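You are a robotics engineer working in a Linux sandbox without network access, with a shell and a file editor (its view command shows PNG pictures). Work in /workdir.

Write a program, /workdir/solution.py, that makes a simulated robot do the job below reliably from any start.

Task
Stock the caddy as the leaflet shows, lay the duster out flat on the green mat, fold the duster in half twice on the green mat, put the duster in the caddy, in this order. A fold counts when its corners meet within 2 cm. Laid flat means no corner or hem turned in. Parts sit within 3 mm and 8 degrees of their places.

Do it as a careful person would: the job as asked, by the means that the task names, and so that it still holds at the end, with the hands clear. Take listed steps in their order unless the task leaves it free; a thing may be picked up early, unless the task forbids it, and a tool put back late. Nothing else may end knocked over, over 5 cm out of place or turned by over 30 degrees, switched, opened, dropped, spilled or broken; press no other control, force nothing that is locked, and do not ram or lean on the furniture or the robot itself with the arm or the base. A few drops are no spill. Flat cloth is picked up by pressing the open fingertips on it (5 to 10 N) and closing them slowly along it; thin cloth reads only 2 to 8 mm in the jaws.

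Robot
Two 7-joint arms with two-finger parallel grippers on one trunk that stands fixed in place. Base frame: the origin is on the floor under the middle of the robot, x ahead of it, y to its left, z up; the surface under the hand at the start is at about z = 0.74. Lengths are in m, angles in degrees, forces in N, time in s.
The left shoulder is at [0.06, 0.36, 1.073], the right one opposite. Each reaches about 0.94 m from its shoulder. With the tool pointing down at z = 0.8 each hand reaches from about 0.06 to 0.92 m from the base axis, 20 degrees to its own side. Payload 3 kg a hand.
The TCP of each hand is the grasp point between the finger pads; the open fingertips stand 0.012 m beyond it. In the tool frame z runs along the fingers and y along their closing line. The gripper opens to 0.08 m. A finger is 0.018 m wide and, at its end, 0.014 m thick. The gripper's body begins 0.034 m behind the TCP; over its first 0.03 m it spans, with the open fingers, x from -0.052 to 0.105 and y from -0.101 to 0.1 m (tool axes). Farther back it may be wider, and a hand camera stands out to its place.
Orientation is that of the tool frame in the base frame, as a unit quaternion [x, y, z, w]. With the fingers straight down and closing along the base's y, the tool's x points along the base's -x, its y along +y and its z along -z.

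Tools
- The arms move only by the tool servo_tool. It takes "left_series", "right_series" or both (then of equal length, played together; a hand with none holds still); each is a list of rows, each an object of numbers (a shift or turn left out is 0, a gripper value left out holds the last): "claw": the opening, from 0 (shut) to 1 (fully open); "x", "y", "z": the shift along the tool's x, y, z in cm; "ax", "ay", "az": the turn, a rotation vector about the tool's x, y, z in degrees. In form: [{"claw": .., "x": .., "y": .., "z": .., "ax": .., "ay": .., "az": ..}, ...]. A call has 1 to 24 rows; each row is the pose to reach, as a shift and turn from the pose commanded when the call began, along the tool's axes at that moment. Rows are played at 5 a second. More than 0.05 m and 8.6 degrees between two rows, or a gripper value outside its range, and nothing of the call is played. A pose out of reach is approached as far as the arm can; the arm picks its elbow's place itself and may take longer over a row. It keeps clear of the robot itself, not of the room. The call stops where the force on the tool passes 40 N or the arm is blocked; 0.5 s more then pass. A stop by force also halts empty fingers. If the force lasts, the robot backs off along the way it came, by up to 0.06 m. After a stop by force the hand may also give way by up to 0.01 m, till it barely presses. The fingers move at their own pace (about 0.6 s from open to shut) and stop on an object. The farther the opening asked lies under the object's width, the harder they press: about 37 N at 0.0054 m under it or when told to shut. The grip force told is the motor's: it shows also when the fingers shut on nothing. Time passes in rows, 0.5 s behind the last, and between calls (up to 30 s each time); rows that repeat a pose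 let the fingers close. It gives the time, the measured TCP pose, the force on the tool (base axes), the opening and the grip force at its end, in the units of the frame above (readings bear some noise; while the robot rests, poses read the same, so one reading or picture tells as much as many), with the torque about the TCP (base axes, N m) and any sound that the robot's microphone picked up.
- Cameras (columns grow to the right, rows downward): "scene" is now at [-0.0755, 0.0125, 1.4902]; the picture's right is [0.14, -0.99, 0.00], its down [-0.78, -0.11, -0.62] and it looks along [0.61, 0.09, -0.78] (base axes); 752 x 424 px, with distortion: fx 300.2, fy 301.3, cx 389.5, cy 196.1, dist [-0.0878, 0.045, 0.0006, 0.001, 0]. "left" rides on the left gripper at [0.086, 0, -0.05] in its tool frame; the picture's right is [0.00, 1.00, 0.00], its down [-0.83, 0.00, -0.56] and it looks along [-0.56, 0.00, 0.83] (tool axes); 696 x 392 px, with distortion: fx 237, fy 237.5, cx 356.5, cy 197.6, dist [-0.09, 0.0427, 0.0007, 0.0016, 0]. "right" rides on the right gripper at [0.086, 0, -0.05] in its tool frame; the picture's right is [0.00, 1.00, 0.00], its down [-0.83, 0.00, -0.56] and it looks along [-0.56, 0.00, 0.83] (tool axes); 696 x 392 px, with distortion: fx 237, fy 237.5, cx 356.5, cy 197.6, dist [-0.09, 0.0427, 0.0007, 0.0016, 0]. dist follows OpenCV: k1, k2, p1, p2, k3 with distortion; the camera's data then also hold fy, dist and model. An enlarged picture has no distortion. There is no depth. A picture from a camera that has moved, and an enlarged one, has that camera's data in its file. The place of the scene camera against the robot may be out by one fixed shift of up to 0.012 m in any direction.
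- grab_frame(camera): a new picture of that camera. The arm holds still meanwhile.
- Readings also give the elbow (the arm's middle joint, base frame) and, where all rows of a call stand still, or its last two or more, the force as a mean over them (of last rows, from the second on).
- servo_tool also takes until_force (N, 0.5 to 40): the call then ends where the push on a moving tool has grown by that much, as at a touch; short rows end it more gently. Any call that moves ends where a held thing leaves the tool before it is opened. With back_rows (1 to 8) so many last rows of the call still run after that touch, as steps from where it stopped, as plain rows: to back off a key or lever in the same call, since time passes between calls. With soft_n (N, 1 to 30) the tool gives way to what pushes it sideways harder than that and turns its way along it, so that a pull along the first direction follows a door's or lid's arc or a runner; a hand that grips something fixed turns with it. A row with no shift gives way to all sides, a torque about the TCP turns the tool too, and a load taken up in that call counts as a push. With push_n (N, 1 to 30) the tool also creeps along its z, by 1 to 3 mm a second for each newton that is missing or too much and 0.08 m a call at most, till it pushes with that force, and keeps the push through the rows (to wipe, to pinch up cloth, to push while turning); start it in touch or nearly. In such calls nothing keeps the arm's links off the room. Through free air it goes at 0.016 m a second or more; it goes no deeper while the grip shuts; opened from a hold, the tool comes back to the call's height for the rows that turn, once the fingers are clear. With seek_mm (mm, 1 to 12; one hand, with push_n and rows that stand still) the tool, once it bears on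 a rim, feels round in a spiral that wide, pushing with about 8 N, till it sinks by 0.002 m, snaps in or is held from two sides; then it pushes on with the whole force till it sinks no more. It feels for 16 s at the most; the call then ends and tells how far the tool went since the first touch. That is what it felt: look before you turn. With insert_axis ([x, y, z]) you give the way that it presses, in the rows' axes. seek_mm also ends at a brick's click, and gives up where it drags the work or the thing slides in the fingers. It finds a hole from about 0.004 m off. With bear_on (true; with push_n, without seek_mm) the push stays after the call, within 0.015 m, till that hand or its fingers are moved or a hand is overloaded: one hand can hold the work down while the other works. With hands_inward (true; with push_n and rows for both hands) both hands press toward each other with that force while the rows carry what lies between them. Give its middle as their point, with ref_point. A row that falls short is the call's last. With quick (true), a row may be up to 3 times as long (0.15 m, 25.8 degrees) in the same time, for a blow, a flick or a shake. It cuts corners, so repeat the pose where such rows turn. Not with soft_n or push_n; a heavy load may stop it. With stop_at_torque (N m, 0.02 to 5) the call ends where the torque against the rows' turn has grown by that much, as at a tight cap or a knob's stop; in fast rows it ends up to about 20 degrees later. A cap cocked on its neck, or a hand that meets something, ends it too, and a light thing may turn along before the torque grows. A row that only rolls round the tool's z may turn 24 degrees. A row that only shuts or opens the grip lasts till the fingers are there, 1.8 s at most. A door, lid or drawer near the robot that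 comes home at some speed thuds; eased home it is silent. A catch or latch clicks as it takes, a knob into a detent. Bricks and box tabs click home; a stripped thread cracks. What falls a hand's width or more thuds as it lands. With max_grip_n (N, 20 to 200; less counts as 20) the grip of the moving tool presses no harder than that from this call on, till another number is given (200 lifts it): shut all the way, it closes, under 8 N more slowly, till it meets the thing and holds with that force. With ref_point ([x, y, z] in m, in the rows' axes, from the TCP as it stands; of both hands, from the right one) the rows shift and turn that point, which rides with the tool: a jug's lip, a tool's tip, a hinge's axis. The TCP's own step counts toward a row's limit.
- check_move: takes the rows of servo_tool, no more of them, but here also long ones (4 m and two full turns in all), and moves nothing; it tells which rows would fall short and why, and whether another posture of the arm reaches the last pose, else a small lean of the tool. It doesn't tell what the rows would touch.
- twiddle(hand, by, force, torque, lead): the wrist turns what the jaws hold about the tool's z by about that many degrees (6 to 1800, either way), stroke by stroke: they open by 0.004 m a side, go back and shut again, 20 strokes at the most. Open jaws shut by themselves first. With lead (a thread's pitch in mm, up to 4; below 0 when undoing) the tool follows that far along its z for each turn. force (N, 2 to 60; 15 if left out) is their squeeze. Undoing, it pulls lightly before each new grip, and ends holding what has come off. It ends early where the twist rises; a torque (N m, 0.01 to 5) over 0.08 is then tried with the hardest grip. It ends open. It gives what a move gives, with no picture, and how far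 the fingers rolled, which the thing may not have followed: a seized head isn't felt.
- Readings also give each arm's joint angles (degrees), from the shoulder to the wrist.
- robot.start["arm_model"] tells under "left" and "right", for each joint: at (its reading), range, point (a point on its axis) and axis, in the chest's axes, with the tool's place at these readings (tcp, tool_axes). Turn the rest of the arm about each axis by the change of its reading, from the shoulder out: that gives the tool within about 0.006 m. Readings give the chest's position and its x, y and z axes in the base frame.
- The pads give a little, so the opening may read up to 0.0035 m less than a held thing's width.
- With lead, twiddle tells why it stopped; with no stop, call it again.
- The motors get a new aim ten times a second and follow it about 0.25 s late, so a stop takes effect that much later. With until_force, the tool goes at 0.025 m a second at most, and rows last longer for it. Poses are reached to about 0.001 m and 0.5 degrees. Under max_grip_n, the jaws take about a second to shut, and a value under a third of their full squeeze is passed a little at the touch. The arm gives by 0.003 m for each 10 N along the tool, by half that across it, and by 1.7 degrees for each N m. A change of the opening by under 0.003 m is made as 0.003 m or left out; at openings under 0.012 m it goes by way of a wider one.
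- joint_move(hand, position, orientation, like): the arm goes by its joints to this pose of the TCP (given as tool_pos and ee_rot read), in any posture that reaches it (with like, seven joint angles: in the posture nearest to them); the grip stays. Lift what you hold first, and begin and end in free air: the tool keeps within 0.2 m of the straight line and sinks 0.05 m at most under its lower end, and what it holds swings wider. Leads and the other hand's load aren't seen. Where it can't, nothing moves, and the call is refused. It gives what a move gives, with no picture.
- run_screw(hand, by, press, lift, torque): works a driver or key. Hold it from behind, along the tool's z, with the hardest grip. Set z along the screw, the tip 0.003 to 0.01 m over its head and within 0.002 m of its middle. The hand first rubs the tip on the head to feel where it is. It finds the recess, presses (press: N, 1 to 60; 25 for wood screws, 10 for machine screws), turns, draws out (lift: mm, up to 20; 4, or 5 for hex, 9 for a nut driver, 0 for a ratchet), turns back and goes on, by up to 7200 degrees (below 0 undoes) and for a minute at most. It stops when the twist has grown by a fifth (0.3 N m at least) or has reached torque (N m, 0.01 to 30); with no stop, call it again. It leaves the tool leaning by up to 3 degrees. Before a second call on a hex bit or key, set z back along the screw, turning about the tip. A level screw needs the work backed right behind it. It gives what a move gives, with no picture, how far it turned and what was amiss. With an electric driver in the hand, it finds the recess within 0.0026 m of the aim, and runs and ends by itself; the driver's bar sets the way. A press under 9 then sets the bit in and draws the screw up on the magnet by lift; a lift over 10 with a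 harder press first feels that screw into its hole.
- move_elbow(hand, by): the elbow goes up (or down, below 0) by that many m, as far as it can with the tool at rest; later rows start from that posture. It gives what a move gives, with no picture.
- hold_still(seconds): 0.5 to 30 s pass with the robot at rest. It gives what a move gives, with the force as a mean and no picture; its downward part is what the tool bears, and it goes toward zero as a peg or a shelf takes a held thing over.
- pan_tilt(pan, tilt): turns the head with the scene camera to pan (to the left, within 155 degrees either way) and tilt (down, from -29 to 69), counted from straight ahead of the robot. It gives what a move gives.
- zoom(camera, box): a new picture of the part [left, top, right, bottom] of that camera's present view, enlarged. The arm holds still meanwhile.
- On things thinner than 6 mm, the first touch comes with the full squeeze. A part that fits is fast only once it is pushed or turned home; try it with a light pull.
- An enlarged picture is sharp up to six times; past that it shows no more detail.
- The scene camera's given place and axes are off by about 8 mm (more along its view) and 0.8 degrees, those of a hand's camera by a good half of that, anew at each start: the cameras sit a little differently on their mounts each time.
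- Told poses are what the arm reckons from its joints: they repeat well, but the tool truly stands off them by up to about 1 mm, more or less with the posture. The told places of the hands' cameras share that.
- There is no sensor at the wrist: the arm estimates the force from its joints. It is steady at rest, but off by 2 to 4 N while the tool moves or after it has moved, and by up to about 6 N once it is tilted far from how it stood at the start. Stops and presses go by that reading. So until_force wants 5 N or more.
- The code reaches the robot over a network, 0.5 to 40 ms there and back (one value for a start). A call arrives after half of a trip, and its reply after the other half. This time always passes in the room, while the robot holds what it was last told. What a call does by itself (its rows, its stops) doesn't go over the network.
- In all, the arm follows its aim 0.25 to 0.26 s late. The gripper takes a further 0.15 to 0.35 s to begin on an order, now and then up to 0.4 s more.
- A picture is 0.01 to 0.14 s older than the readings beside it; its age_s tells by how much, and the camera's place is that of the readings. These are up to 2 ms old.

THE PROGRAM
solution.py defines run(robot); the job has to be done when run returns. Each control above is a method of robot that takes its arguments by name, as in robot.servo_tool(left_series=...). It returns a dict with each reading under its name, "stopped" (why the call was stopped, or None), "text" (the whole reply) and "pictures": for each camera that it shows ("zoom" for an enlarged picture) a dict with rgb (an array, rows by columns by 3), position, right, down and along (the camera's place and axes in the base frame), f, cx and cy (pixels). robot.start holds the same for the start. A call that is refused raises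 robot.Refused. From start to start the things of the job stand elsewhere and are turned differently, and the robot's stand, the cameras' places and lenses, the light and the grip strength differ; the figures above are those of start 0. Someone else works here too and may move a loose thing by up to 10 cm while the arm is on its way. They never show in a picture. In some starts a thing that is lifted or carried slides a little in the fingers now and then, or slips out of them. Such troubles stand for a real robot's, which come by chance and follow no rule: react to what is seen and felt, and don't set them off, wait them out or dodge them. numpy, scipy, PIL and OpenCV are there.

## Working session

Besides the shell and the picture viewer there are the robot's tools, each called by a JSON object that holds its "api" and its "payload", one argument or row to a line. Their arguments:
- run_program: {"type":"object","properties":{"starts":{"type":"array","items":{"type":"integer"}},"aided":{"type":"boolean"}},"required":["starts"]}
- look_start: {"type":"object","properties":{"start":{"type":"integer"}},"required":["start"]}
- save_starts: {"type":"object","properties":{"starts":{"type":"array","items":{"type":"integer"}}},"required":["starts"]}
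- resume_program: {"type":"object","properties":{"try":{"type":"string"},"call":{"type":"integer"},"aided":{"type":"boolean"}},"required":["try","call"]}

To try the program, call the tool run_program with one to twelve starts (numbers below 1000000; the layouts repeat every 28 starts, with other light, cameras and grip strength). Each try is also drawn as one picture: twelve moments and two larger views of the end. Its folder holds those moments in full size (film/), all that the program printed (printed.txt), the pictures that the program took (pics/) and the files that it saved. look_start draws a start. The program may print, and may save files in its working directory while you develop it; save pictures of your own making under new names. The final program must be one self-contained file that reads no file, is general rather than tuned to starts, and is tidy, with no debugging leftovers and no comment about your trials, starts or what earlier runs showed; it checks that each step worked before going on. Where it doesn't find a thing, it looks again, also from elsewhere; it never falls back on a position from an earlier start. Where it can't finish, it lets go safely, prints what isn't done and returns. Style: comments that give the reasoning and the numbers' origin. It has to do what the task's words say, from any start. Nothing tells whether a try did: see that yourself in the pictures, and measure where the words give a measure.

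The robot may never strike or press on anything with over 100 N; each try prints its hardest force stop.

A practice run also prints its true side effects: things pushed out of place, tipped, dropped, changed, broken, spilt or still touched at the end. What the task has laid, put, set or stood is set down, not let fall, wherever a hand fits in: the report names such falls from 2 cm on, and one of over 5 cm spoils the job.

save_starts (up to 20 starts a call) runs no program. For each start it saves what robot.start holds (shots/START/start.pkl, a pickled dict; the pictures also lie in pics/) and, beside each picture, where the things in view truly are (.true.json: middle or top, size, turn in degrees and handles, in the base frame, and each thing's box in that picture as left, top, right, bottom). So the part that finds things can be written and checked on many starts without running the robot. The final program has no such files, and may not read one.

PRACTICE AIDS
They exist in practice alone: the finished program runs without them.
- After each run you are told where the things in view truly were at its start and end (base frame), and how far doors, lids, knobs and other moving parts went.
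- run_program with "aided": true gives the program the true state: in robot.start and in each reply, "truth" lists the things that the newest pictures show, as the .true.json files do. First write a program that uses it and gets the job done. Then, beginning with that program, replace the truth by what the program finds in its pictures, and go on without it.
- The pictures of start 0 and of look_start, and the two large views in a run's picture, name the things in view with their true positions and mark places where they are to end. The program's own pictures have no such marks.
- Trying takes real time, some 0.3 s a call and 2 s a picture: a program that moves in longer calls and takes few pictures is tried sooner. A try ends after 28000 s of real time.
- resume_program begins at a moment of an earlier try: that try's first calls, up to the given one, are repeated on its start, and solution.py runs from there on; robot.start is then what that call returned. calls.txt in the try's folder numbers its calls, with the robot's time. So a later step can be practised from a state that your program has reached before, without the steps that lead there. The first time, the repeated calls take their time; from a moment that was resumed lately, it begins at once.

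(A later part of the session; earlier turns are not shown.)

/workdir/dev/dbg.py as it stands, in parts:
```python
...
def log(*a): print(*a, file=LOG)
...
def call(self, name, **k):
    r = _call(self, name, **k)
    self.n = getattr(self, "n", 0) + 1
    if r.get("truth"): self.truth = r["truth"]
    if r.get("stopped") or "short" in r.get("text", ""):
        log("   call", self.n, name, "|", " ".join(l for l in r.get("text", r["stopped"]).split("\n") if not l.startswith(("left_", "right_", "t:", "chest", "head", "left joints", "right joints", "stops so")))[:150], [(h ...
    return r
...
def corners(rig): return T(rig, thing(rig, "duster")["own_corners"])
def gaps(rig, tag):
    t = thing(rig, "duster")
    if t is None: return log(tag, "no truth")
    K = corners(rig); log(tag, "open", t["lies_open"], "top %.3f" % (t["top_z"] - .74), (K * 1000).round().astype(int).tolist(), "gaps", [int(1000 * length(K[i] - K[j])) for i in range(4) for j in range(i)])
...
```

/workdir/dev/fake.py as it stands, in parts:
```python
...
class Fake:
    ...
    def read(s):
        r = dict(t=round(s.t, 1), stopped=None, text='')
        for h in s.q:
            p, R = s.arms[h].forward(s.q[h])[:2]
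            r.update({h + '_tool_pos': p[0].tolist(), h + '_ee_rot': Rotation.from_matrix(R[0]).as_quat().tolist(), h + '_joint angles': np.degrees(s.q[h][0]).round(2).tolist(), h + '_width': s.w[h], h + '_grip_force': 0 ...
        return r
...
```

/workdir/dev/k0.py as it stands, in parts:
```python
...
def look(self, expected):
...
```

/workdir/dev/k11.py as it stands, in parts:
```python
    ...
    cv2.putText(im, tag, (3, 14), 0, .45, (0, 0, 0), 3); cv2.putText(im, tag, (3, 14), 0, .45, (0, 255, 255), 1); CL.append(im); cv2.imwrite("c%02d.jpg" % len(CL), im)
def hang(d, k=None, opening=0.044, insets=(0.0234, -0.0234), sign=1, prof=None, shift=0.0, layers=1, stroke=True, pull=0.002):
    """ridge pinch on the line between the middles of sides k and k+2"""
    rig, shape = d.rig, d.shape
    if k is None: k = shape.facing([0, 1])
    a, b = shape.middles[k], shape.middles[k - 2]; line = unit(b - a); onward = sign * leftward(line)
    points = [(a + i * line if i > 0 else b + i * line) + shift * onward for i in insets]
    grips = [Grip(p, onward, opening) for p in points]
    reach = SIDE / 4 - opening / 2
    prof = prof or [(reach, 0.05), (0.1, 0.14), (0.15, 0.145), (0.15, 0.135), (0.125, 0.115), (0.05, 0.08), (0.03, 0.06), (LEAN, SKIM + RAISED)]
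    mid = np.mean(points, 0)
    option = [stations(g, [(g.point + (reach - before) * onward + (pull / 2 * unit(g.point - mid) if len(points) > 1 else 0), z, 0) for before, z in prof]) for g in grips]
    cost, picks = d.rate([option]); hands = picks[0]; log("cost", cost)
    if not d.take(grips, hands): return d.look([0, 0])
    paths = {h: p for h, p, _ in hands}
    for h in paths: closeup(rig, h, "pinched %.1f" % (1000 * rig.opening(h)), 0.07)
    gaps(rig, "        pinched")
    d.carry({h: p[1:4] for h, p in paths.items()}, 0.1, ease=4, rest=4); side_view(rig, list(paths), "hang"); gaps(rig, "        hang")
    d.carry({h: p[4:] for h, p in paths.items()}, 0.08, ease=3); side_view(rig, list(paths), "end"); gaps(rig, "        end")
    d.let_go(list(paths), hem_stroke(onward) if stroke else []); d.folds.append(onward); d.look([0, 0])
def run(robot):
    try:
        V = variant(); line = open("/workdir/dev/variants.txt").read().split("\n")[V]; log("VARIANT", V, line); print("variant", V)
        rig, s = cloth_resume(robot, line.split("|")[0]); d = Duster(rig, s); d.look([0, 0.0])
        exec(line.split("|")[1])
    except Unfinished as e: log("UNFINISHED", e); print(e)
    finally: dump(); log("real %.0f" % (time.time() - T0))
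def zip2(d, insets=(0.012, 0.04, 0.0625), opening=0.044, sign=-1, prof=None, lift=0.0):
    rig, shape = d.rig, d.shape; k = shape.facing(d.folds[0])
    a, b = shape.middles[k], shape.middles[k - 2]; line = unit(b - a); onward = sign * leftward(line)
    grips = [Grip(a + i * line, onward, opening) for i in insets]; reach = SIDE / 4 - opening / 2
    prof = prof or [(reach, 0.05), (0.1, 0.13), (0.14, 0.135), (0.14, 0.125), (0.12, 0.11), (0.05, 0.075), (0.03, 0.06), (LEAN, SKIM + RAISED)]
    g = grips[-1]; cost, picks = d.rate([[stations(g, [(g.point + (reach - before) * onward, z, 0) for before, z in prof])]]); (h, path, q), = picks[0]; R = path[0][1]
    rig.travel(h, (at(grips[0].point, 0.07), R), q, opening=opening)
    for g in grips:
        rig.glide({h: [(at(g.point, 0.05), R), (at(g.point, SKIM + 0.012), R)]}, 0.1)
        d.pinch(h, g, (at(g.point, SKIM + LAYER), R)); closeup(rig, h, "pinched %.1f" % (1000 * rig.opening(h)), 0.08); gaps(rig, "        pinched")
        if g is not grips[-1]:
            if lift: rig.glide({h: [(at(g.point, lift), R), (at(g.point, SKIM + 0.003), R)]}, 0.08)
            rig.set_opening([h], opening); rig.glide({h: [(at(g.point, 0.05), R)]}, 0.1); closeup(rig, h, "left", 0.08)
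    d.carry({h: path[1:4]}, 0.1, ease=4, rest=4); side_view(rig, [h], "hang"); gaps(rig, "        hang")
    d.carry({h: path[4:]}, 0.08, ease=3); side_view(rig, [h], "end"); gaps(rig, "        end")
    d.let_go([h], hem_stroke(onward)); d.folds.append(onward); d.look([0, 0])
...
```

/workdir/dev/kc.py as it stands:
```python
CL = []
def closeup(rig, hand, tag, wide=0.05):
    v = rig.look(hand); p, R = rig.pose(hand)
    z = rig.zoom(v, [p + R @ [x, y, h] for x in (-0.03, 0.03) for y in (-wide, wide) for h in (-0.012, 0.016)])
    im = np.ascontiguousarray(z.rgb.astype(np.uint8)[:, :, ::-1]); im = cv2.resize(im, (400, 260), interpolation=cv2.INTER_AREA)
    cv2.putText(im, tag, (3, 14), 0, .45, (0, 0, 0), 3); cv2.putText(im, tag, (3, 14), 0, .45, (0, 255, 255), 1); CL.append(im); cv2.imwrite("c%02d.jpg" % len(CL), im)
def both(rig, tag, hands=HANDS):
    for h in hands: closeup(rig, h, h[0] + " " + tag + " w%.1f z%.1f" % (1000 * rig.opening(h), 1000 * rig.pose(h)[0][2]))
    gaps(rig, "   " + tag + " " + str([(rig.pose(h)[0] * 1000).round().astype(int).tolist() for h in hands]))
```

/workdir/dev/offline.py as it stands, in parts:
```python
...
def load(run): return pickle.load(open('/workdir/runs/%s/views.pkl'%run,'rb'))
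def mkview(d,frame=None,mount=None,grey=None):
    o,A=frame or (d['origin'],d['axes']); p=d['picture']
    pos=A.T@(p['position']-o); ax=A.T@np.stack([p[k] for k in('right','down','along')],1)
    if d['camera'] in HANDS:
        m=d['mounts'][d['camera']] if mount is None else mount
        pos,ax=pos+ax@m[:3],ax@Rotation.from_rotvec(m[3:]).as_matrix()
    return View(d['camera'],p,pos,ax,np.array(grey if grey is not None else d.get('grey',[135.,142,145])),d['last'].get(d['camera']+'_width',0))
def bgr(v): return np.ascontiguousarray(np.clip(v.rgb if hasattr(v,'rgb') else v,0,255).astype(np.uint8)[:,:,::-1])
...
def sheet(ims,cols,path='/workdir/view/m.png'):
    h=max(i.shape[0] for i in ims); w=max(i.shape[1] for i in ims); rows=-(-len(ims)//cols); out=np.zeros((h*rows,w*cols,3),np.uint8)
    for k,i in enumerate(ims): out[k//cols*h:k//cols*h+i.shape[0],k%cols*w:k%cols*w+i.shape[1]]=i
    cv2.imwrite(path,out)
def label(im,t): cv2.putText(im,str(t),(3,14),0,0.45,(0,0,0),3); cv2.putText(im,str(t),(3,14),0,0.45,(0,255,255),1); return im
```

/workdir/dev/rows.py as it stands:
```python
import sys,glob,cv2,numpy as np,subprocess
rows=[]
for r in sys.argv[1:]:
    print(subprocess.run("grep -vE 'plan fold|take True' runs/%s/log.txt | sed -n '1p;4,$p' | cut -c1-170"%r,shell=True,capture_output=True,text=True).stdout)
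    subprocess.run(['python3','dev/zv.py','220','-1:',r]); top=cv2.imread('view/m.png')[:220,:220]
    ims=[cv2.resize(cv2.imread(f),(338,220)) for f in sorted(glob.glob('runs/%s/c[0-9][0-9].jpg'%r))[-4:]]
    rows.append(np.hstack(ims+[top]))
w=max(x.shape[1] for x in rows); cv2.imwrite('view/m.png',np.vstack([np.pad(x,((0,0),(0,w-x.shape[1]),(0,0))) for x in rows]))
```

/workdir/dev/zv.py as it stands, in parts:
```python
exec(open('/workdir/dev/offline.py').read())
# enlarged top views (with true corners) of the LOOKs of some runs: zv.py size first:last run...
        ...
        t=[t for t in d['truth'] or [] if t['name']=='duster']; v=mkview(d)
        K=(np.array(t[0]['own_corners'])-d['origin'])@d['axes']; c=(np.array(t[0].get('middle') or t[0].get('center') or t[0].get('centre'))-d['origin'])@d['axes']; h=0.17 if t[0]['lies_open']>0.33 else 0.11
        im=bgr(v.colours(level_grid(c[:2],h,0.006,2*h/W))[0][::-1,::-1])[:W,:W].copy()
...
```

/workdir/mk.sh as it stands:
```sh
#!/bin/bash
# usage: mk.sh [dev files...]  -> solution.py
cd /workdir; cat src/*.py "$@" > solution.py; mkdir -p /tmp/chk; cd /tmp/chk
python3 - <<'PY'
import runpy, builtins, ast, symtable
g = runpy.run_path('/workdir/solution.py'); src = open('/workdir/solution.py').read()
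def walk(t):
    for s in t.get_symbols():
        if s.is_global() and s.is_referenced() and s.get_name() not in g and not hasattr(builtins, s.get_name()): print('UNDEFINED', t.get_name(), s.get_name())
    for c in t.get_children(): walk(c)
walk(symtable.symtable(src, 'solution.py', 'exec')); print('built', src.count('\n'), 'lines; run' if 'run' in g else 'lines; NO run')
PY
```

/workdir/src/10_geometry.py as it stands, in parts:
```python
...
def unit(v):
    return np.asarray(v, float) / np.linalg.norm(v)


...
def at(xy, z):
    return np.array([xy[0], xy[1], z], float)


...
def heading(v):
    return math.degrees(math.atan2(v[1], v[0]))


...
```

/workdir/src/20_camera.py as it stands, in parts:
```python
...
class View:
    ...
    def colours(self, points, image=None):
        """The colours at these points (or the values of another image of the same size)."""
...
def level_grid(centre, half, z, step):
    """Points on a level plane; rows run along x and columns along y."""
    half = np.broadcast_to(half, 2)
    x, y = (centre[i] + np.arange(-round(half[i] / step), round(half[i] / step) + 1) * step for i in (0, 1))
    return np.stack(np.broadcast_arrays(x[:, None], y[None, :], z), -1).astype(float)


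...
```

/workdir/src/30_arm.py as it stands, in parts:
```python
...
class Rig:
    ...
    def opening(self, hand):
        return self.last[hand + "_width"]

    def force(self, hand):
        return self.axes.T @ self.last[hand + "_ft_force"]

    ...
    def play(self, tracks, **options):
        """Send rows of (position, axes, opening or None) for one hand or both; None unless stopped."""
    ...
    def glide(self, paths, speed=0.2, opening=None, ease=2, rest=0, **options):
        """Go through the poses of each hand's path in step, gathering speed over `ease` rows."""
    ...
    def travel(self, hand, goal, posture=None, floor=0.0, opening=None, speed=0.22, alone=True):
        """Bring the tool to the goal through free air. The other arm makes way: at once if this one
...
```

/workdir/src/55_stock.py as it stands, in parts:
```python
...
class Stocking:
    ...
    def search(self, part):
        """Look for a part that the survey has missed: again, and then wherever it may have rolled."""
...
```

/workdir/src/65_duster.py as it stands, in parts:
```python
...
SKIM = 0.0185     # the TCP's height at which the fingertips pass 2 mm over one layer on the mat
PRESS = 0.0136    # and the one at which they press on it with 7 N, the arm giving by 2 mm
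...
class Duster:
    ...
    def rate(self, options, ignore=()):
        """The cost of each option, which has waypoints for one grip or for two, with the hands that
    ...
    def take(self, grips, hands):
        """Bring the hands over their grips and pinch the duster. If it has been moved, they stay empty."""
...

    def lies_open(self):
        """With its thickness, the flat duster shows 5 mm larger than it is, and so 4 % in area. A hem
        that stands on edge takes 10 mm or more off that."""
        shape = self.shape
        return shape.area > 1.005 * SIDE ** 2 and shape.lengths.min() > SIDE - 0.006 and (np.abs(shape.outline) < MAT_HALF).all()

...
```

View /workdir/view/m.png

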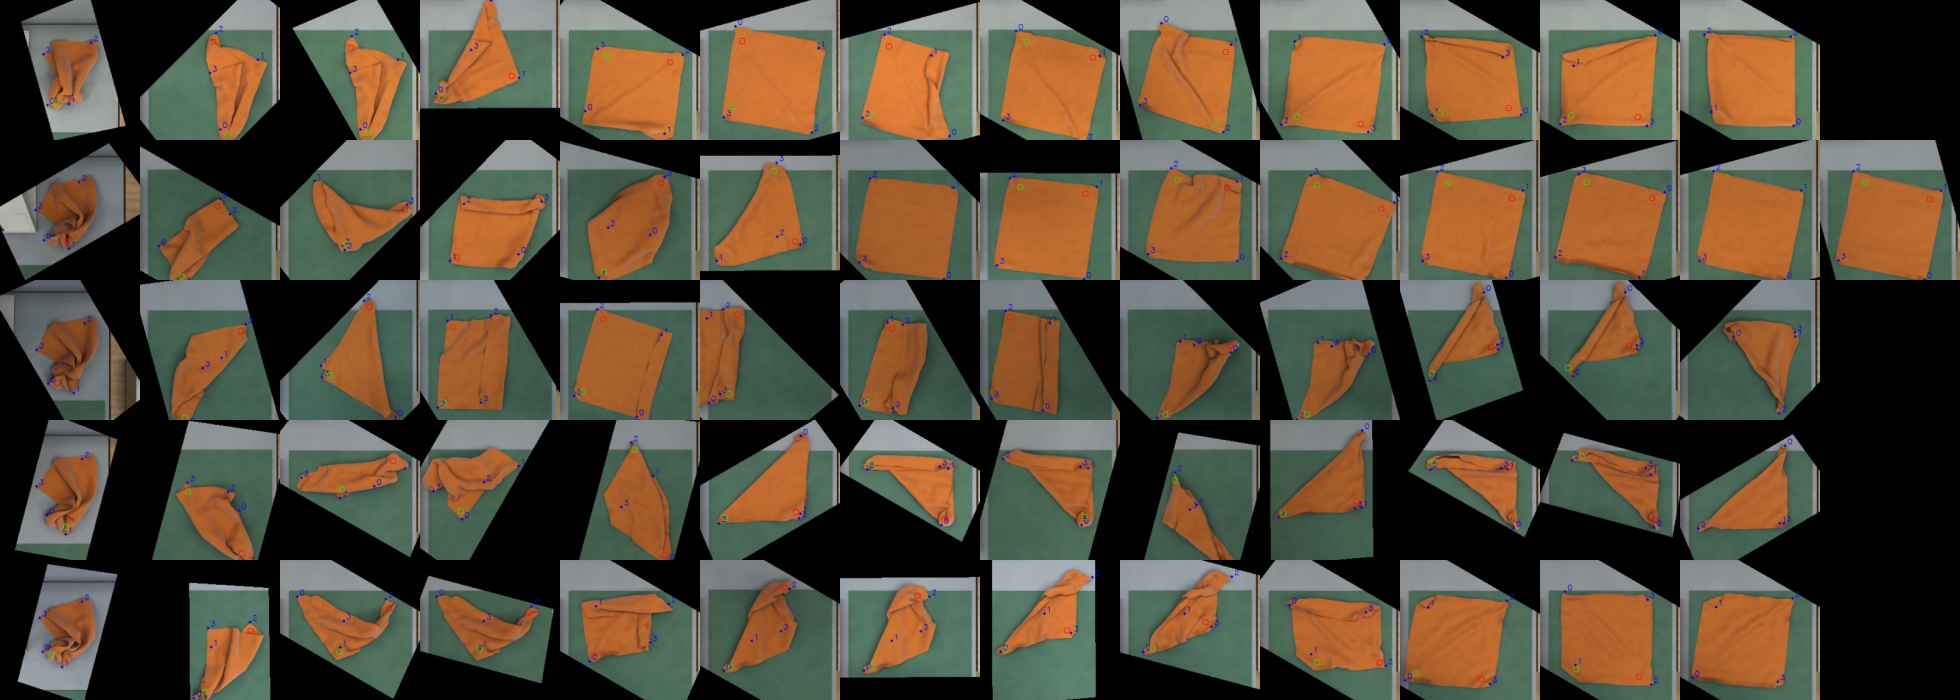

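```bash
cd /workdir; grep -E "LOOK|truth|FLAT|FOLD|take" runs/067_start11/log.txt | cut -c1-190 | sed -n '10,26p'; grep -E "LOOK|truth|FLAT|FOLD|STOW" runs/067_start20/log.txt | cut -c1-190 | tail -16; grep -E "FLAT|FOLD|STOW" runs/067_start{0,1,5,9,11,23}/log.txt | tr '\n' ' ' | sed 's/runs.067_//g; s/.log.txt//g'
```

```text
 244.8 call 108 LOOK area 1.027 mid [ 23. -11.] sides [255. 251. 252. 257.] short [3. 6. 1. 6.] real 404
        truth open 0.98 top 0.014 [[169, 88, 6], [127, -152, 4], [-121, -111, 5], [-81, 133, 3]] gaps [243, 352, 251, 254, 352, 247]
 260.0 call 112 take False [('right', [129.0, 72.0], 'slide', 32.5), ('left', [-50.0, 108.0], 'slide', 32.8)]
 270.4 call 118 LOOK area 1.026 mid [ 23. -11.] sides [254. 251. 253. 257.] short [3. 6. 1. 5.] real 433
        truth open 0.98 top 0.014 [[169, 88, 6], [127, -152, 4], [-121, -111, 5], [-81, 133, 3]] gaps [243, 352, 251, 254, 352, 247]
 284.3 call 122 take False [('right', [128.0, 69.0], 'slide', 36.2), ('left', [-51.0, 104.0], 'slide', 35.7)]
 295.4 call 128 LOOK area 1.026 mid [ 23. -11.] sides [254. 251. 253. 257.] short [3. 6. 1. 6.] real 468
        truth open 0.98 top 0.014 [[169, 88, 6], [127, -152, 4], [-121, -111, 5], [-81, 133, 3]] gaps [243, 352, 251, 254, 352, 247]
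 310.1 call 132 take False [('right', [129.0, 72.0], 'slide', 32.8), ('left', [-51.0, 107.0], 'slide', 32.8)]
 320.7 call 138 LOOK area 1.026 mid [ 23. -11.] sides [254. 251. 253. 257.] short [3. 6. 1. 6.] real 495
        truth open 0.98 top 0.014 [[169, 88, 6], [127, -152, 4], [-121, -111, 5], [-81, 133, 3]] gaps [243, 352, 251, 254, 352, 247]
 334.7 call 142 take False [('right', [128.0, 69.0], 'slide', 36.2), ('left', [-51.0, 104.0], 'slide', 35.7)]
 345.3 call 148 LOOK area 1.026 mid [ 23. -11.] sides [254. 251. 253. 257.] short [3. 6. 1. 6.] real 526
        truth open 0.98 top 0.014 [[169, 88, 6], [127, -152, 4], [-121, -111, 5], [-81, 133, 3]] gaps [243, 352, 251, 254, 352, 247]
 376.2 call 159 take True [('right', [150.0, 76.0], 'slide', 1.5), ('left', [-65.0, 115.0], 'slide', 2.0)]
 404.6 call 174 LOOK area 1.024 mid [13.  7.] sides [255. 254. 252. 257.] short [ 6.  4.  4. 17.] real 641
        truth open 0.98 top 0.014 [[-130, -93, 3], [115, -133, 13], [153, 113, 3], [-84, 133, 14]] gaps [248, 349, 248, 230, 332, 238]
 217.6 call 103 LOOK area 0.607 mid [ -6. -14.] sides [303. 153. 318. 318.] short [76.  8. 71.  3.] real 428
        truth open 0.58 top 0.023 [[-61, 105, 3], [-104, -122, 3], [-50, 49, 3], [165, 13, 15]] gaps [231, 57, 179, 244, 301, 218]
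 284.6 call 130 LOOK area 1.026 mid [-0. -2.] sides [256. 252. 252. 258.] short [ 9.  0. 16.  6.] real 577
        truth open 0.97 top 0.017 [[-100, 133, 13], [130, 86, 17], [105, -146, 3], [-144, -100, 3]] gaps [233, 345, 233, 237, 331, 253]
 295.4 call 137 LOOK area 1.030 mid [ 0. -1.] sides [255. 252. 252. 258.] short [9. 1. 5. 6.] real 594
        truth open 0.98 top 0.019 [[-100, 133, 13], [142, 97, 19], [105, -146, 3], [-144, -100, 3]] gaps [243, 345, 246, 237, 347, 253]
FLAT 137
 368.0 call 164 LOOK area 0.526 mid [16. -4.] sides [127. 259. 128. 256.] short [ 1.  3. 10.  2.] real 720
        truth open 0.51 top 0.026 [[96, 104, 3], [93, 101, 26], [56, -139, 5], [54, -137, 4]] gaps [23, 246, 243, 244, 242, 2]
FOLD1 164 [-0.9837  0.1797]
 415.6 call 182 LOOK area 0.264 mid [  6. -67.] sides [129. 130. 129. 126.] short [1. 4. 2. 1.] real 826
        truth open 0.26 top 0.024 [[44, -114, 24], [52, -139, 4], [56, -139, 4], [54, -137, 3]] gaps [33, 34, 4, 32, 3, 2]
FOLD2 182 [0.1898 0.9818]
 459.1 call 200 LOOK area 0.272 mid [-16. 299.] sides [135. 131. 126. 131.] short [6. 2. 2. 1.] real 955
        truth open 0.27 top 0.027 [[30, 259, 27], [42, 239, 8], [45, 236, 7], [44, 238, 7]] gaps [30, 33, 4, 32, 2, 2]
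STOWED 200
start0:FLAT 162 start0:FOLD1 186 [ 0.9887 -0.1497] start0:FOLD2 205 [0.1482 0.989 ] start0:STOWED 224 start1:FLAT 178 start1:FOLD1 200 [ 0.9907 -0.1362] start1:FOLD2 215 [0.1211 0.9926] start1:STOWED 236 start5:FLAT 110 start5:FOLD1 137 [ 0.9952 -0.0974] start5:FOLD2 156 [0.0886 0.9961] start5:STOWED 180 start9:FLAT 242 start9:FOLD1 269 [ 0.9751 -0.2219] start9:FOLD2 288 [0.1858 0.9826] start9:STOWED 307 start11:FLAT 181 start11:FOLD1 203 [ 0.9902 -0.1395] start11:FOLD2 218 [0.1453 0.9894] start11:STOWED 234 start23:FLAT 202 start23:FOLD1 227 [-0.9992 -0.0391] start23:FOLD2 245 [-0.0434  0.9991] start23:STOWED 263 
```

```bash
cd /workdir; grep -A7 "call 108 LOOK" runs/067_start11/log.txt | cut -c1-260; python3 - <<'EOF'
s=open('dev/k11.py').read()
a=s.index("def hang("); b=s.index("def run("); c=s.index("def zip2(")
open('dev/k12.py','w').write(s[:a]+s[b:c]+'''
def reach(d, pts, side, opening=0.002):
    """one hand through these (xy, z) with the camera towards side; goes to the first"""
    costs, picks = d.rate([[[(*xy, z, side) for xy, z in pts]]], ["tray"]); (h, path, q), = picks[0]
    d.rig.travel(h, (at(path[0][0], max(0.06, path[0][0][2])), path[0][1]), q, opening=opening); return h, path
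def shot(d, h, tag, wide=0.05): closeup(d.rig, h, tag, wide); gaps(d.rig, "      " + tag)
def press(d, k, back, tests):
    rig = d.rig; K = corners(rig)[k][:2]; out = unit(K - d.shape.middle); p = K - back * out
    h, path = reach(d, [(p - 0.02 * out, 0.06), (p - 0.02 * out, SKIM), (p, SKIM)], heading(out))
    rig.glide({h: path}, 0.05); R = path[0][1]
    for depth, secs in tests:
        rig.glide({h: [(at(p, SKIM - 0.002 - depth), R)]}, 0.02); r = rig.call("hold_still", seconds=secs); log("   F", rig.force(h).round(1)); 
        rig.glide({h: [(at(p, 0.05), R)]}, 0.05); shot(d, h, "pressed %.3f %ds" % (depth, secs)); rig.glide({h: [(at(p, SKIM), R)]}, 0.05)
    rig.glide({h: [(at(p, 0.1), R)]}, 0.05)
''')
EOF
echo "067_start20|press(d, 1, 0.012, [(0.002, 2), (0.007, 2), (0.007, 30)]); d.look([0,0]); press(d, 0, 0.004, [(0.007, 30)]); d.look([0,0])" > dev/variants.txt; rm -rf ctr/*;  ./mk.sh dev/dbg.py dev/k0.py dev/kc.py dev/k12.py | tail -1
```

```text
 244.8 call 108 LOOK area 1.027 mid [ 23. -11.] sides [255. 251. 252. 257.] short [3. 6. 1. 6.] real 404
        truth open 0.98 top 0.014 [[169, 88, 6], [127, -152, 4], [-121, -111, 5], [-81, 133, 3]] gaps [243, 352, 251, 254, 352, 247]
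        plan 2 span 0.182->0.186 SQUARE cost 3.6 (168, [0.0, -0.009], 4.1) cpu 3.6
   call 112 servo_tool | left hand out of reach, approached as far as the arm can: row 4 (row 4: the arm would meet the other arm; short by 0.005 m and 0.0 degrees) [('left', [-51.0, 125.0, 88.0], [1.0, 2.0, 1.0]), ('right', [131.0, 89.0, 84.0], [0.0, 0.0, 0.0
        model gap 0.047 [([-51.0, 125.0, 88.0], [17.8, 0.7, 2.7, 165.7, 6.8, 13.5, 3.2]), ([131.0, 89.0, 84.0], [34.8, 60.1, 21.6, 64.4, -22.4, 60.7, -111.2])]
 260.0 call 112 take False [('right', [129.0, 72.0], 'slide', 32.5), ('left', [-50.0, 108.0], 'slide', 32.8)]
   call 113 servo_tool | left hand out of reach, approached as far as the arm can: row 2 (row 2: the arm would meet the other arm; short by 0.031 m and 0.0 degrees) [('left', [-52.0, 125.0, 119.0], [1.0, -0.0, 0.0])]
        model gap 0.046 [([-52.0, 125.0, 119.0], [-0.1, -7.1, 22.0, 166.1, 12.2, 20.6, -0.3]), ([131.0, 88.0, 85.0], [34.8, 60.1, 21.7, 64.3, -22.3, 60.9, -111.4])]
built 2120 lines; run
```

{"api": "resume_program", "payload": {
  "try": "067_start20",
  "call": 137,
  "aided": true
}}

```text
start 20: the program ran to its end; ended at 406 s after 40 calls; force stops 1, the hardest at 40 N; side effects: none; picture: runs/068_start20/film.png
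truly, at the start (base frame, m): graphite tube middle [0.635, 0.532, 0.767], turned 176.0 degrees; brass slide middle [0.371, 0.584, 0.77], turned 89.0 degrees; fret oil bottle middle [0.437, 0.58, 0.777], turned -27.0 degrees; string wax stick middle [0.308, 0.571, 0.774], turned 111.0 degrees; guitar polish bottle middle [0.531, 0.57, 0.785], turned 85.0 degrees; soundhole humidifier middle [0.644, 0.583, 0.777], turned 3.0 degrees; duster middle [0.72, 0.078, 0.755], its own corners [[0.651, 0.129, 0.744], [0.623, 0.054, 0.747], [0.816, 0.08, 0.742], [0.71, 0.166, 0.743]], 33% lying open; green mat top [0.437, 0.117, 0.742], turned 90.0 degrees; caddy top [0.422, 0.423, 0.746], turned 90.0 degrees; caddy middle [0.447, 0.423, 0.755], turned -90.0 degrees; pole piece middle [0.547, 0.744, 0.76], turned -90.0 degrees; pickup cover middle [0.417, 0.768, 0.751], turned -90.0 degrees; burnt valve middle [0.585, -0.222, 0.829], turned -90.0 degrees; pole piece middle [0.597, 0.744, 0.76], turned -90.0 degrees; pole piece middle [0.547, 0.777, 0.76], turned -90.0 degrees; thumb nut middle [0.585, -0.26, 0.886], turned -90.0 degrees
truly, at the end (base frame, m): graphite tube middle [0.635, 0.532, 0.767], turned 176.0 degrees; brass slide middle [0.371, 0.584, 0.77], turned 89.0 degrees; fret oil bottle middle [0.437, 0.58, 0.777], turned -27.0 degrees; string wax stick middle [0.308, 0.571, 0.774], turned 111.0 degrees; guitar polish bottle middle [0.531, 0.57, 0.785], turned 85.0 degrees; soundhole humidifier middle [0.644, 0.583, 0.777], turned 3.0 degrees; duster middle [0.437, 0.116, 0.743], its own corners [[0.333, 0.257, 0.75], [0.58, 0.217, 0.757], [0.541, -0.029, 0.743], [0.292, 0.017, 0.743]], 98% lying open; green mat top [0.437, 0.117, 0.742], turned 90.0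 degrees; caddy top [0.422, 0.423, 0.746], turned 90.0 degrees; pickup cover middle [0.417, 0.768, 0.751], turned -90.0 degrees; pole piece middle [0.547, 0.843, 0.76], turned -90.0 degrees; black coil middle [0.389, 1.068, 0.746], turned -90.0 degrees; pole piece middle [0.547, 0.81, 0.76], turned -90.0 degrees; cream coil middle [0.445, 1.068, 0.746], turned -90.0 degrees; bar magnet middle [0.524, 1.036, 0.758], turned -90.0 degrees; maple spacer middle [0.579, 0.918, 0.758], turned -90.0 degrees
variant 0
```

```bash
cd /workdir; cut -c1-220 runs/068_start20/log.txt; python3 dev/rows.py 068_start20 >/dev/null
```

```text
VARIANT 0 067_start20|press(d, 1, 0.012, [(0.002, 2), (0.007, 2), (0.007, 30)]); d.look([0,0]); press(d, 0, 0.004, [(0.007, 30)]); d.look([0,0])
 297.9 call 4 LOOK area 1.030 mid [ 1. -1.] sides [255. 252. 252. 258.] short [9. 1. 5. 5.] real 432
        truth open 0.98 top 0.019 [[-100, 133, 13], [142, 97, 19], [105, -146, 3], [-144, -100, 3]] gaps [243, 345, 246, 237, 347, 253]
   F [-0.3 -0.5  2.2]
      pressed 0.002 2s open 0.98 top 0.017 [[-100, 133, 13], [144, 99, 17], [105, -146, 3], [-144, -100, 3]] gaps [245, 345, 248, 237, 350, 253]
   F [-4.3 -2.1 11.5]
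      pressed 0.007 2s open 0.98 top 0.017 [[-100, 133, 13], [144, 99, 17], [105, -146, 3], [-144, -100, 3]] gaps [245, 345, 248, 237, 350, 253]
   F [-2.  -2.7  9.6]
      pressed 0.007 30s open 0.98 top 0.017 [[-100, 133, 13], [144, 100, 17], [105, -146, 3], [-144, -100, 3]] gaps [245, 345, 249, 237, 350, 253]
 360.5 call 28 LOOK area 1.033 mid [ 1. -3.] sides [256. 253. 253. 257.] short [9. 1. 3. 5.] real 555
        truth open 0.98 top 0.017 [[-100, 133, 13], [144, 100, 17], [105, -146, 3], [-144, -100, 3]] gaps [245, 345, 249, 237, 350, 253]
   F [-0.6 -5.1 11.6]
      pressed 0.007 30s open 0.98 top 0.017 [[-104, 140, 10], [144, 100, 17], [105, -146, 3], [-144, -100, 3]] gaps [250, 353, 249, 243, 350, 253]
 406.0 call 40 LOOK area 1.036 mid [ 1. -2.] sides [256. 253. 253. 257.] short [9. 0. 3. 2.] real 648
        truth open 0.98 top 0.017 [[-104, 140, 10], [144, 100, 17], [105, -146, 3], [-144, -100, 3]] gaps [250, 353, 249, 243, 350, 253]
real 648
```

View /workdir/view/m.png

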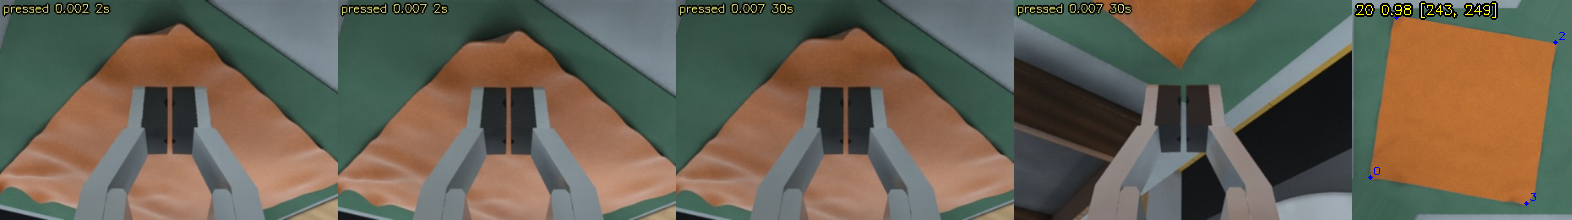

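```bash
cd /workdir; cat >> dev/k12.py <<'EOF'
def crimp(d, k, back, opening, closes, z=PRESS):
    """outer finger's inner face `back` inside the true place of the corner"""
    rig = d.rig; K = corners(rig)[k][:2]; c = d.shape.corners[np.argmin(np.linalg.norm(d.shape.corners - K, axis=1))]; out = unit(c - d.shape.middle); p = c - (back + 0.003 + opening / 2) * out
    h, path = reach(d, [(p - 0.025 * out, 0.05), (p - 0.025 * out, SKIM), (p, SKIM)], heading(out) + 90, opening); R = path[0][1]
    for close in closes:
        rig.glide({h: path}, 0.05); rig.glide({h: [(at(p, z), R)]}, 0.02); q = at(p, z)
        rig.play({h: [(q, R, opening - close)] * 6}); shot(d, h, "closed %.1f" % (1000 * rig.opening(h)))
        rig.play({h: [(q, R, opening)] * 6})
        rig.glide({h: [(at(p, 0.04), R)]}, 0.05); shot(d, h, "after %.3f" % close)
    rig.glide({h: [(at(p, 0.1), R)]}, 0.1)
EOF
echo "067_start20|crimp(d, 1, 0.006, 0.032, [0.008, 0.016]); crimp(d, 0, 0.006, 0.026, [0.006, 0.012]); d.look([0,0])" > dev/variants.txt; rm -rf ctr/*;  ./mk.sh dev/dbg.py dev/k0.py dev/kc.py dev/k12.py | tail -1
cat > dev/cs.py <<'EOF'
import sys,glob,cv2,numpy as np,subprocess
# all close-ups of some runs, with the log
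ims=[]
for r in sys.argv[1:]:
    print(subprocess.run("grep -vE 'plan fold|take True|let go' runs/%s/log.txt | sed -n '1p;4,$p' | sed 's/  */ /g' | cut -c1-170"%r,shell=True,capture_output=True,text=True).stdout)
    ims+=[cv2.resize(cv2.imread(f),(338,220)) for f in sorted(glob.glob('runs/%s/c[0-9][0-9].jpg'%r))]
    subprocess.run(['python3','dev/zv.py','220','-1:',r]); ims.append(np.pad(cv2.imread('view/m.png')[:220,:220],((0,0),(0,118),(0,0))))
ims+=[ims[0]*0]*(-len(ims)%5); cv2.imwrite('view/m.png',np.vstack([np.hstack(ims[i:i+5]) for i in range(0,len(ims),5)]))
EOF
```

```text
built 2130 lines; run
```

{"api": "resume_program", "payload": {
  "try": "067_start20",
  "call": 137,
  "aided": true
}}

```text
start 20: the program ran to its end; ended at 346 s after 47 calls; force stops 0; side effects: none; picture: runs/069_start20/film.png
truly, at the start (base frame, m): graphite tube middle [0.635, 0.532, 0.767], turned 176.0 degrees; brass slide middle [0.371, 0.584, 0.77], turned 89.0 degrees; fret oil bottle middle [0.437, 0.58, 0.777], turned -27.0 degrees; string wax stick middle [0.308, 0.571, 0.774], turned 111.0 degrees; guitar polish bottle middle [0.531, 0.57, 0.785], turned 85.0 degrees; soundhole humidifier middle [0.644, 0.583, 0.777], turned 3.0 degrees; duster middle [0.72, 0.078, 0.755], its own corners [[0.651, 0.129, 0.744], [0.623, 0.054, 0.747], [0.816, 0.08, 0.742], [0.71, 0.166, 0.743]], 33% lying open; green mat top [0.437, 0.117, 0.742], turned 90.0 degrees; caddy top [0.422, 0.423, 0.746], turned 90.0 degrees; caddy middle [0.447, 0.423, 0.755], turned -90.0 degrees; pole piece middle [0.547, 0.744, 0.76], turned -90.0 degrees; pickup cover middle [0.417, 0.768, 0.751], turned -90.0 degrees; burnt valve middle [0.585, -0.222, 0.829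], turned -90.0 degrees; pole piece middle [0.597, 0.744, 0.76], turned -90.0 degrees; pole piece middle [0.547, 0.777, 0.76], turned -90.0 degrees; thumb nut middle [0.585, -0.26, 0.886], turned -90.0 degrees
truly, at the end (base frame, m): graphite tube middle [0.635, 0.532, 0.767], turned 176.0 degrees; brass slide middle [0.371, 0.584, 0.77], turned 89.0 degrees; fret oil bottle middle [0.437, 0.58, 0.777], turned -27.0 degrees; string wax stick middle [0.308, 0.571, 0.774], turned 111.0 degrees; guitar polish bottle middle [0.531, 0.57, 0.785], turned 85.0 degrees; soundhole humidifier middle [0.644, 0.583, 0.777], turned 3.0 degrees; duster middle [0.443, 0.124, 0.743], its own corners [[0.339, 0.263, 0.751], [0.587, 0.224, 0.748], [0.545, -0.023, 0.743], [0.298, 0.026, 0.743]], 98% lying open; green mat top [0.437, 0.117, 0.742], turned 90.0 degrees; caddy top [0.422, 0.423, 0.746], turned 90.0 degrees; pickup cover middle [0.417, 0.768, 0.751], turned -90.0 degrees; pole piece middle [0.547, 0.843, 0.76], turned -90.0 degrees; black coil middle [0.389, 1.068, 0.746], turned -90.0 degrees; pole piece middle [0.547, 0.81, 0.76], turned -90.0 degrees; cream coil middle [0.445, 1.068, 0.746], turned -90.0 degrees; bar magnet middle [0.524, 1.036, 0.758], turned -90.0 degrees; maple spacer middle [0.579, 0.918, 0.758], turned -90.0 degrees
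variant 0
```

```bash
cd /workdir; python3 dev/cs.py 069_start20
```

```text
VARIANT 0 067_start20|crimp(d, 1, 0.006, 0.032, [0.008, 0.016]); crimp(d, 0, 0.006, 0.026, [0.006, 0.012]); d.look([0,0])
 closed 22.9 open 0.97 top 0.013 [[-99, 134, 13], [145, 103, 2], [105, -145, 3], [-141, -98, 3]] gaps [245, 345, 251, 236, 349, 250]
 after 0.008 open 0.97 top 0.013 [[-99, 134, 13], [148, 103, 11], [105, -145, 3], [-142, -99, 3]] gaps [247, 345, 251, 237, 353, 251]
 closed 14.8 open 0.97 top 0.013 [[-93, 137, 13], [143, 102, 2], [110, -141, 3], [-136, -94, 3]] gaps [237, 343, 245, 235, 340, 250]
 after 0.016 open 0.97 top 0.013 [[-93, 137, 13], [151, 107, 7], [110, -141, 3], [-136, -94, 3]] gaps [244, 343, 251, 235, 350, 250]
 closed 19.4 open 0.98 top 0.010 [[-95, 144, 2], [151, 107, 7], [110, -141, 3], [-136, -94, 3]] gaps [247, 350, 251, 241, 350, 250]
 after 0.006 open 0.98 top 0.011 [[-97, 145, 11], [151, 107, 7], [110, -141, 3], [-136, -94, 3]] gaps [249, 352, 251, 242, 350, 250]
 closed 13.3 open 0.98 top 0.011 [[-92, 142, 2], [151, 107, 8], [109, -140, 3], [-138, -91, 3]] gaps [244, 345, 250, 237, 350, 251]
 after 0.012 open 0.98 top 0.011 [[-98, 146, 11], [151, 107, 8], [109, -140, 3], [-138, -91, 3]] gaps [251, 352, 250, 240, 350, 251]
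 346.0 call 47 LOOK area 1.033 mid [6. 5.] sides [255. 254. 257. 254.] short [8. 1. 7. 2.] real 121
 truth open 0.98 top 0.011 [[-98, 146, 11], [151, 107, 8], [109, -140, 3], [-138, -91, 3]] gaps [251, 352, 250, 240, 350, 251]
real 121
```

View /workdir/view/m.png

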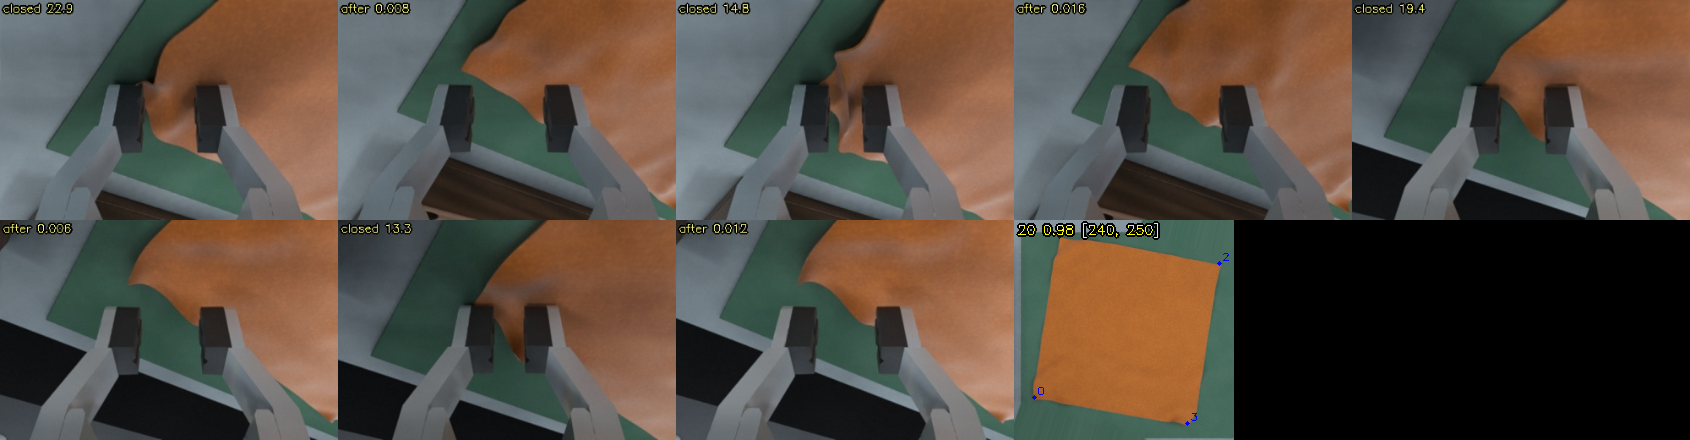

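```bash
cd /workdir; cat > dev/sq.py <<'EOF'
exec(open('/workdir/dev/offline.py').read())
import re
# before/after of lays: sq.py W run:index run:index ...   (index of the LOOK after the move, from 0)
W=int(sys.argv[1]); ims=[]; cache={}
for a in sys.argv[2:]:
    run,idx=a.split(':'); run=run.replace('_','_start')
    V=cache.setdefault(run,None) or [d for d in load(run) if 'held' in d]; cache[run]=V
    parts=open('/workdir/runs/%s/log.txt'%run).read().split(' LOOK ')
    for i in map(int,idx.split(',')):
        txt=parts[i]; take=re.search(r'take \w+ (.*)',txt); go=re.search(r'let go.*?(\[\(.*)',txt); h=0.2
        for d,pts in ((V[i-1],take and [(e[0],e[1],e[3]) for e in eval(take[1])]),(V[i],go and [(e[0],e[2],e[1]) for e in eval(go[1])])):
            t=[t for t in d['truth'] if t['name']=='duster'][0]; v=mkview(d); K=(np.array(t['own_corners'])-d['origin'])@d['axes']; c=np.array([0.02,0])
            im=bgr(v.colours(level_grid(c,h,0.004,2*h/W))[0][::-1,::-1])[:W,:W].copy(); px=lambda k:(int((h-(k[1]-c[1]))/(2*h)*W),int((h-(k[0]-c[0]))/(2*h)*W))
            for j,k in enumerate(K): cv2.circle(im,px(k),2,(255,0,0),-1); cv2.putText(im,str(j),(px(k)[0]+3,px(k)[1]-3),0,.4,(255,0,0),1)
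            for hand,p,w in pts or []: cv2.circle(im,px(np.array(p)/1000),4,(0,0,255) if hand=='right' else (0,255,0),1)
            ims.append(label(im,'%s:%d %.2f %s'%(run[9:],i,t['lies_open'],[w for _,_,w in pts or []])))
sheet(ims,max(2,1800//W//2*2))
EOF
python3 dev/sq.py 225 067_2:4,6,8,10,11,12 067_4:3,4,5,7 067_7:8,9 067_0:5 067_9:3,6 067_15:9,10,11 067_14:6 067_1:3
```

```text
(no output)
```

View /workdir/view/m.png

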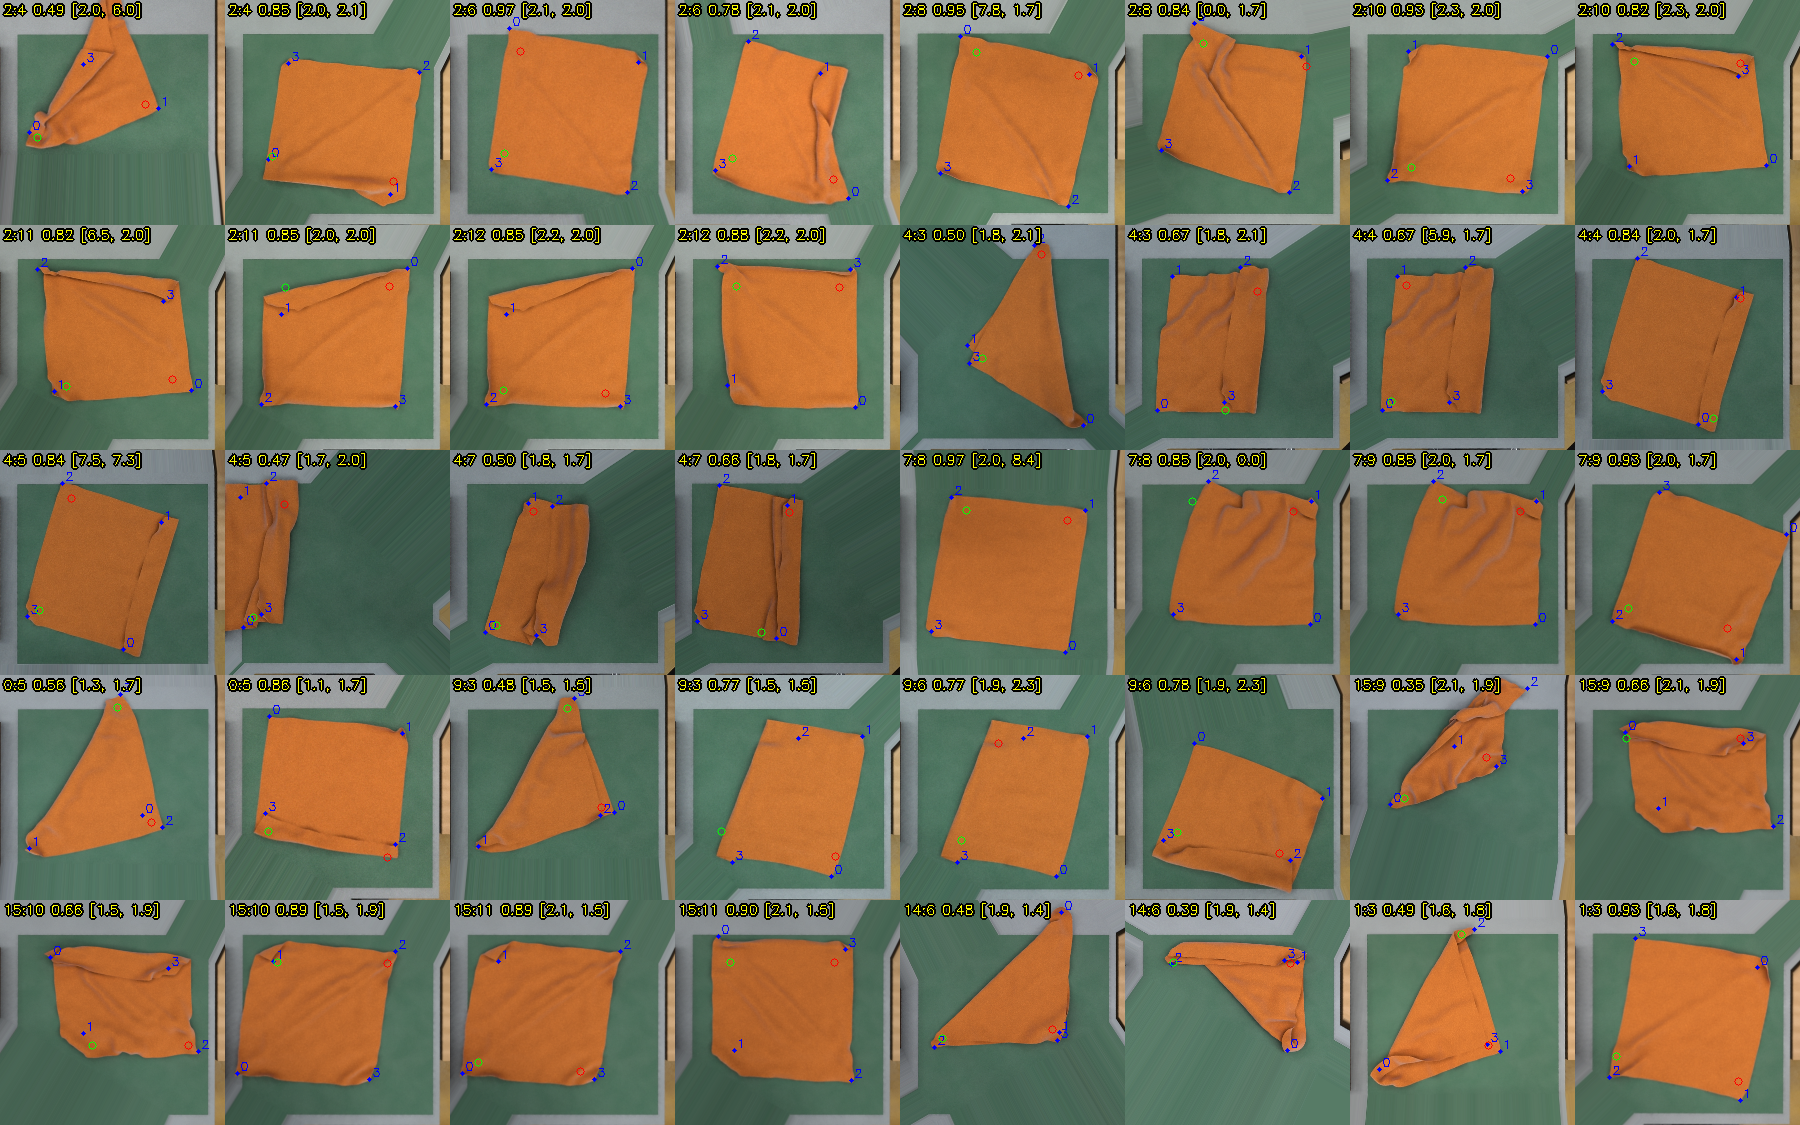

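```bash
cd /workdir; cat > dev/variants.txt <<'EOF'
067_start20|crimp(d, 1, 0.002, 0.036, [0.024]); d.look([0,0]); crimp(d, 0, 0.001, 0.026, [0.016]); d.look([0,0]); crimp(d, 2, 0.001, 0.026, [0.016]); crimp(d, 3, 0.002, 0.036, [0.024]); d.look([0,0])
EOF
rm -rf ctr/*; sed -i 's/rig.glide({h: \[(at(p, 0.1), R)\]}, 0.1)$/rig.glide({h: [(at(p, 0.1), R)]}, 0.1)/' dev/k12.py;  ./mk.sh dev/dbg.py dev/k0.py dev/kc.py dev/k12.py | tail -1
```

```text
built 2130 lines; run
```

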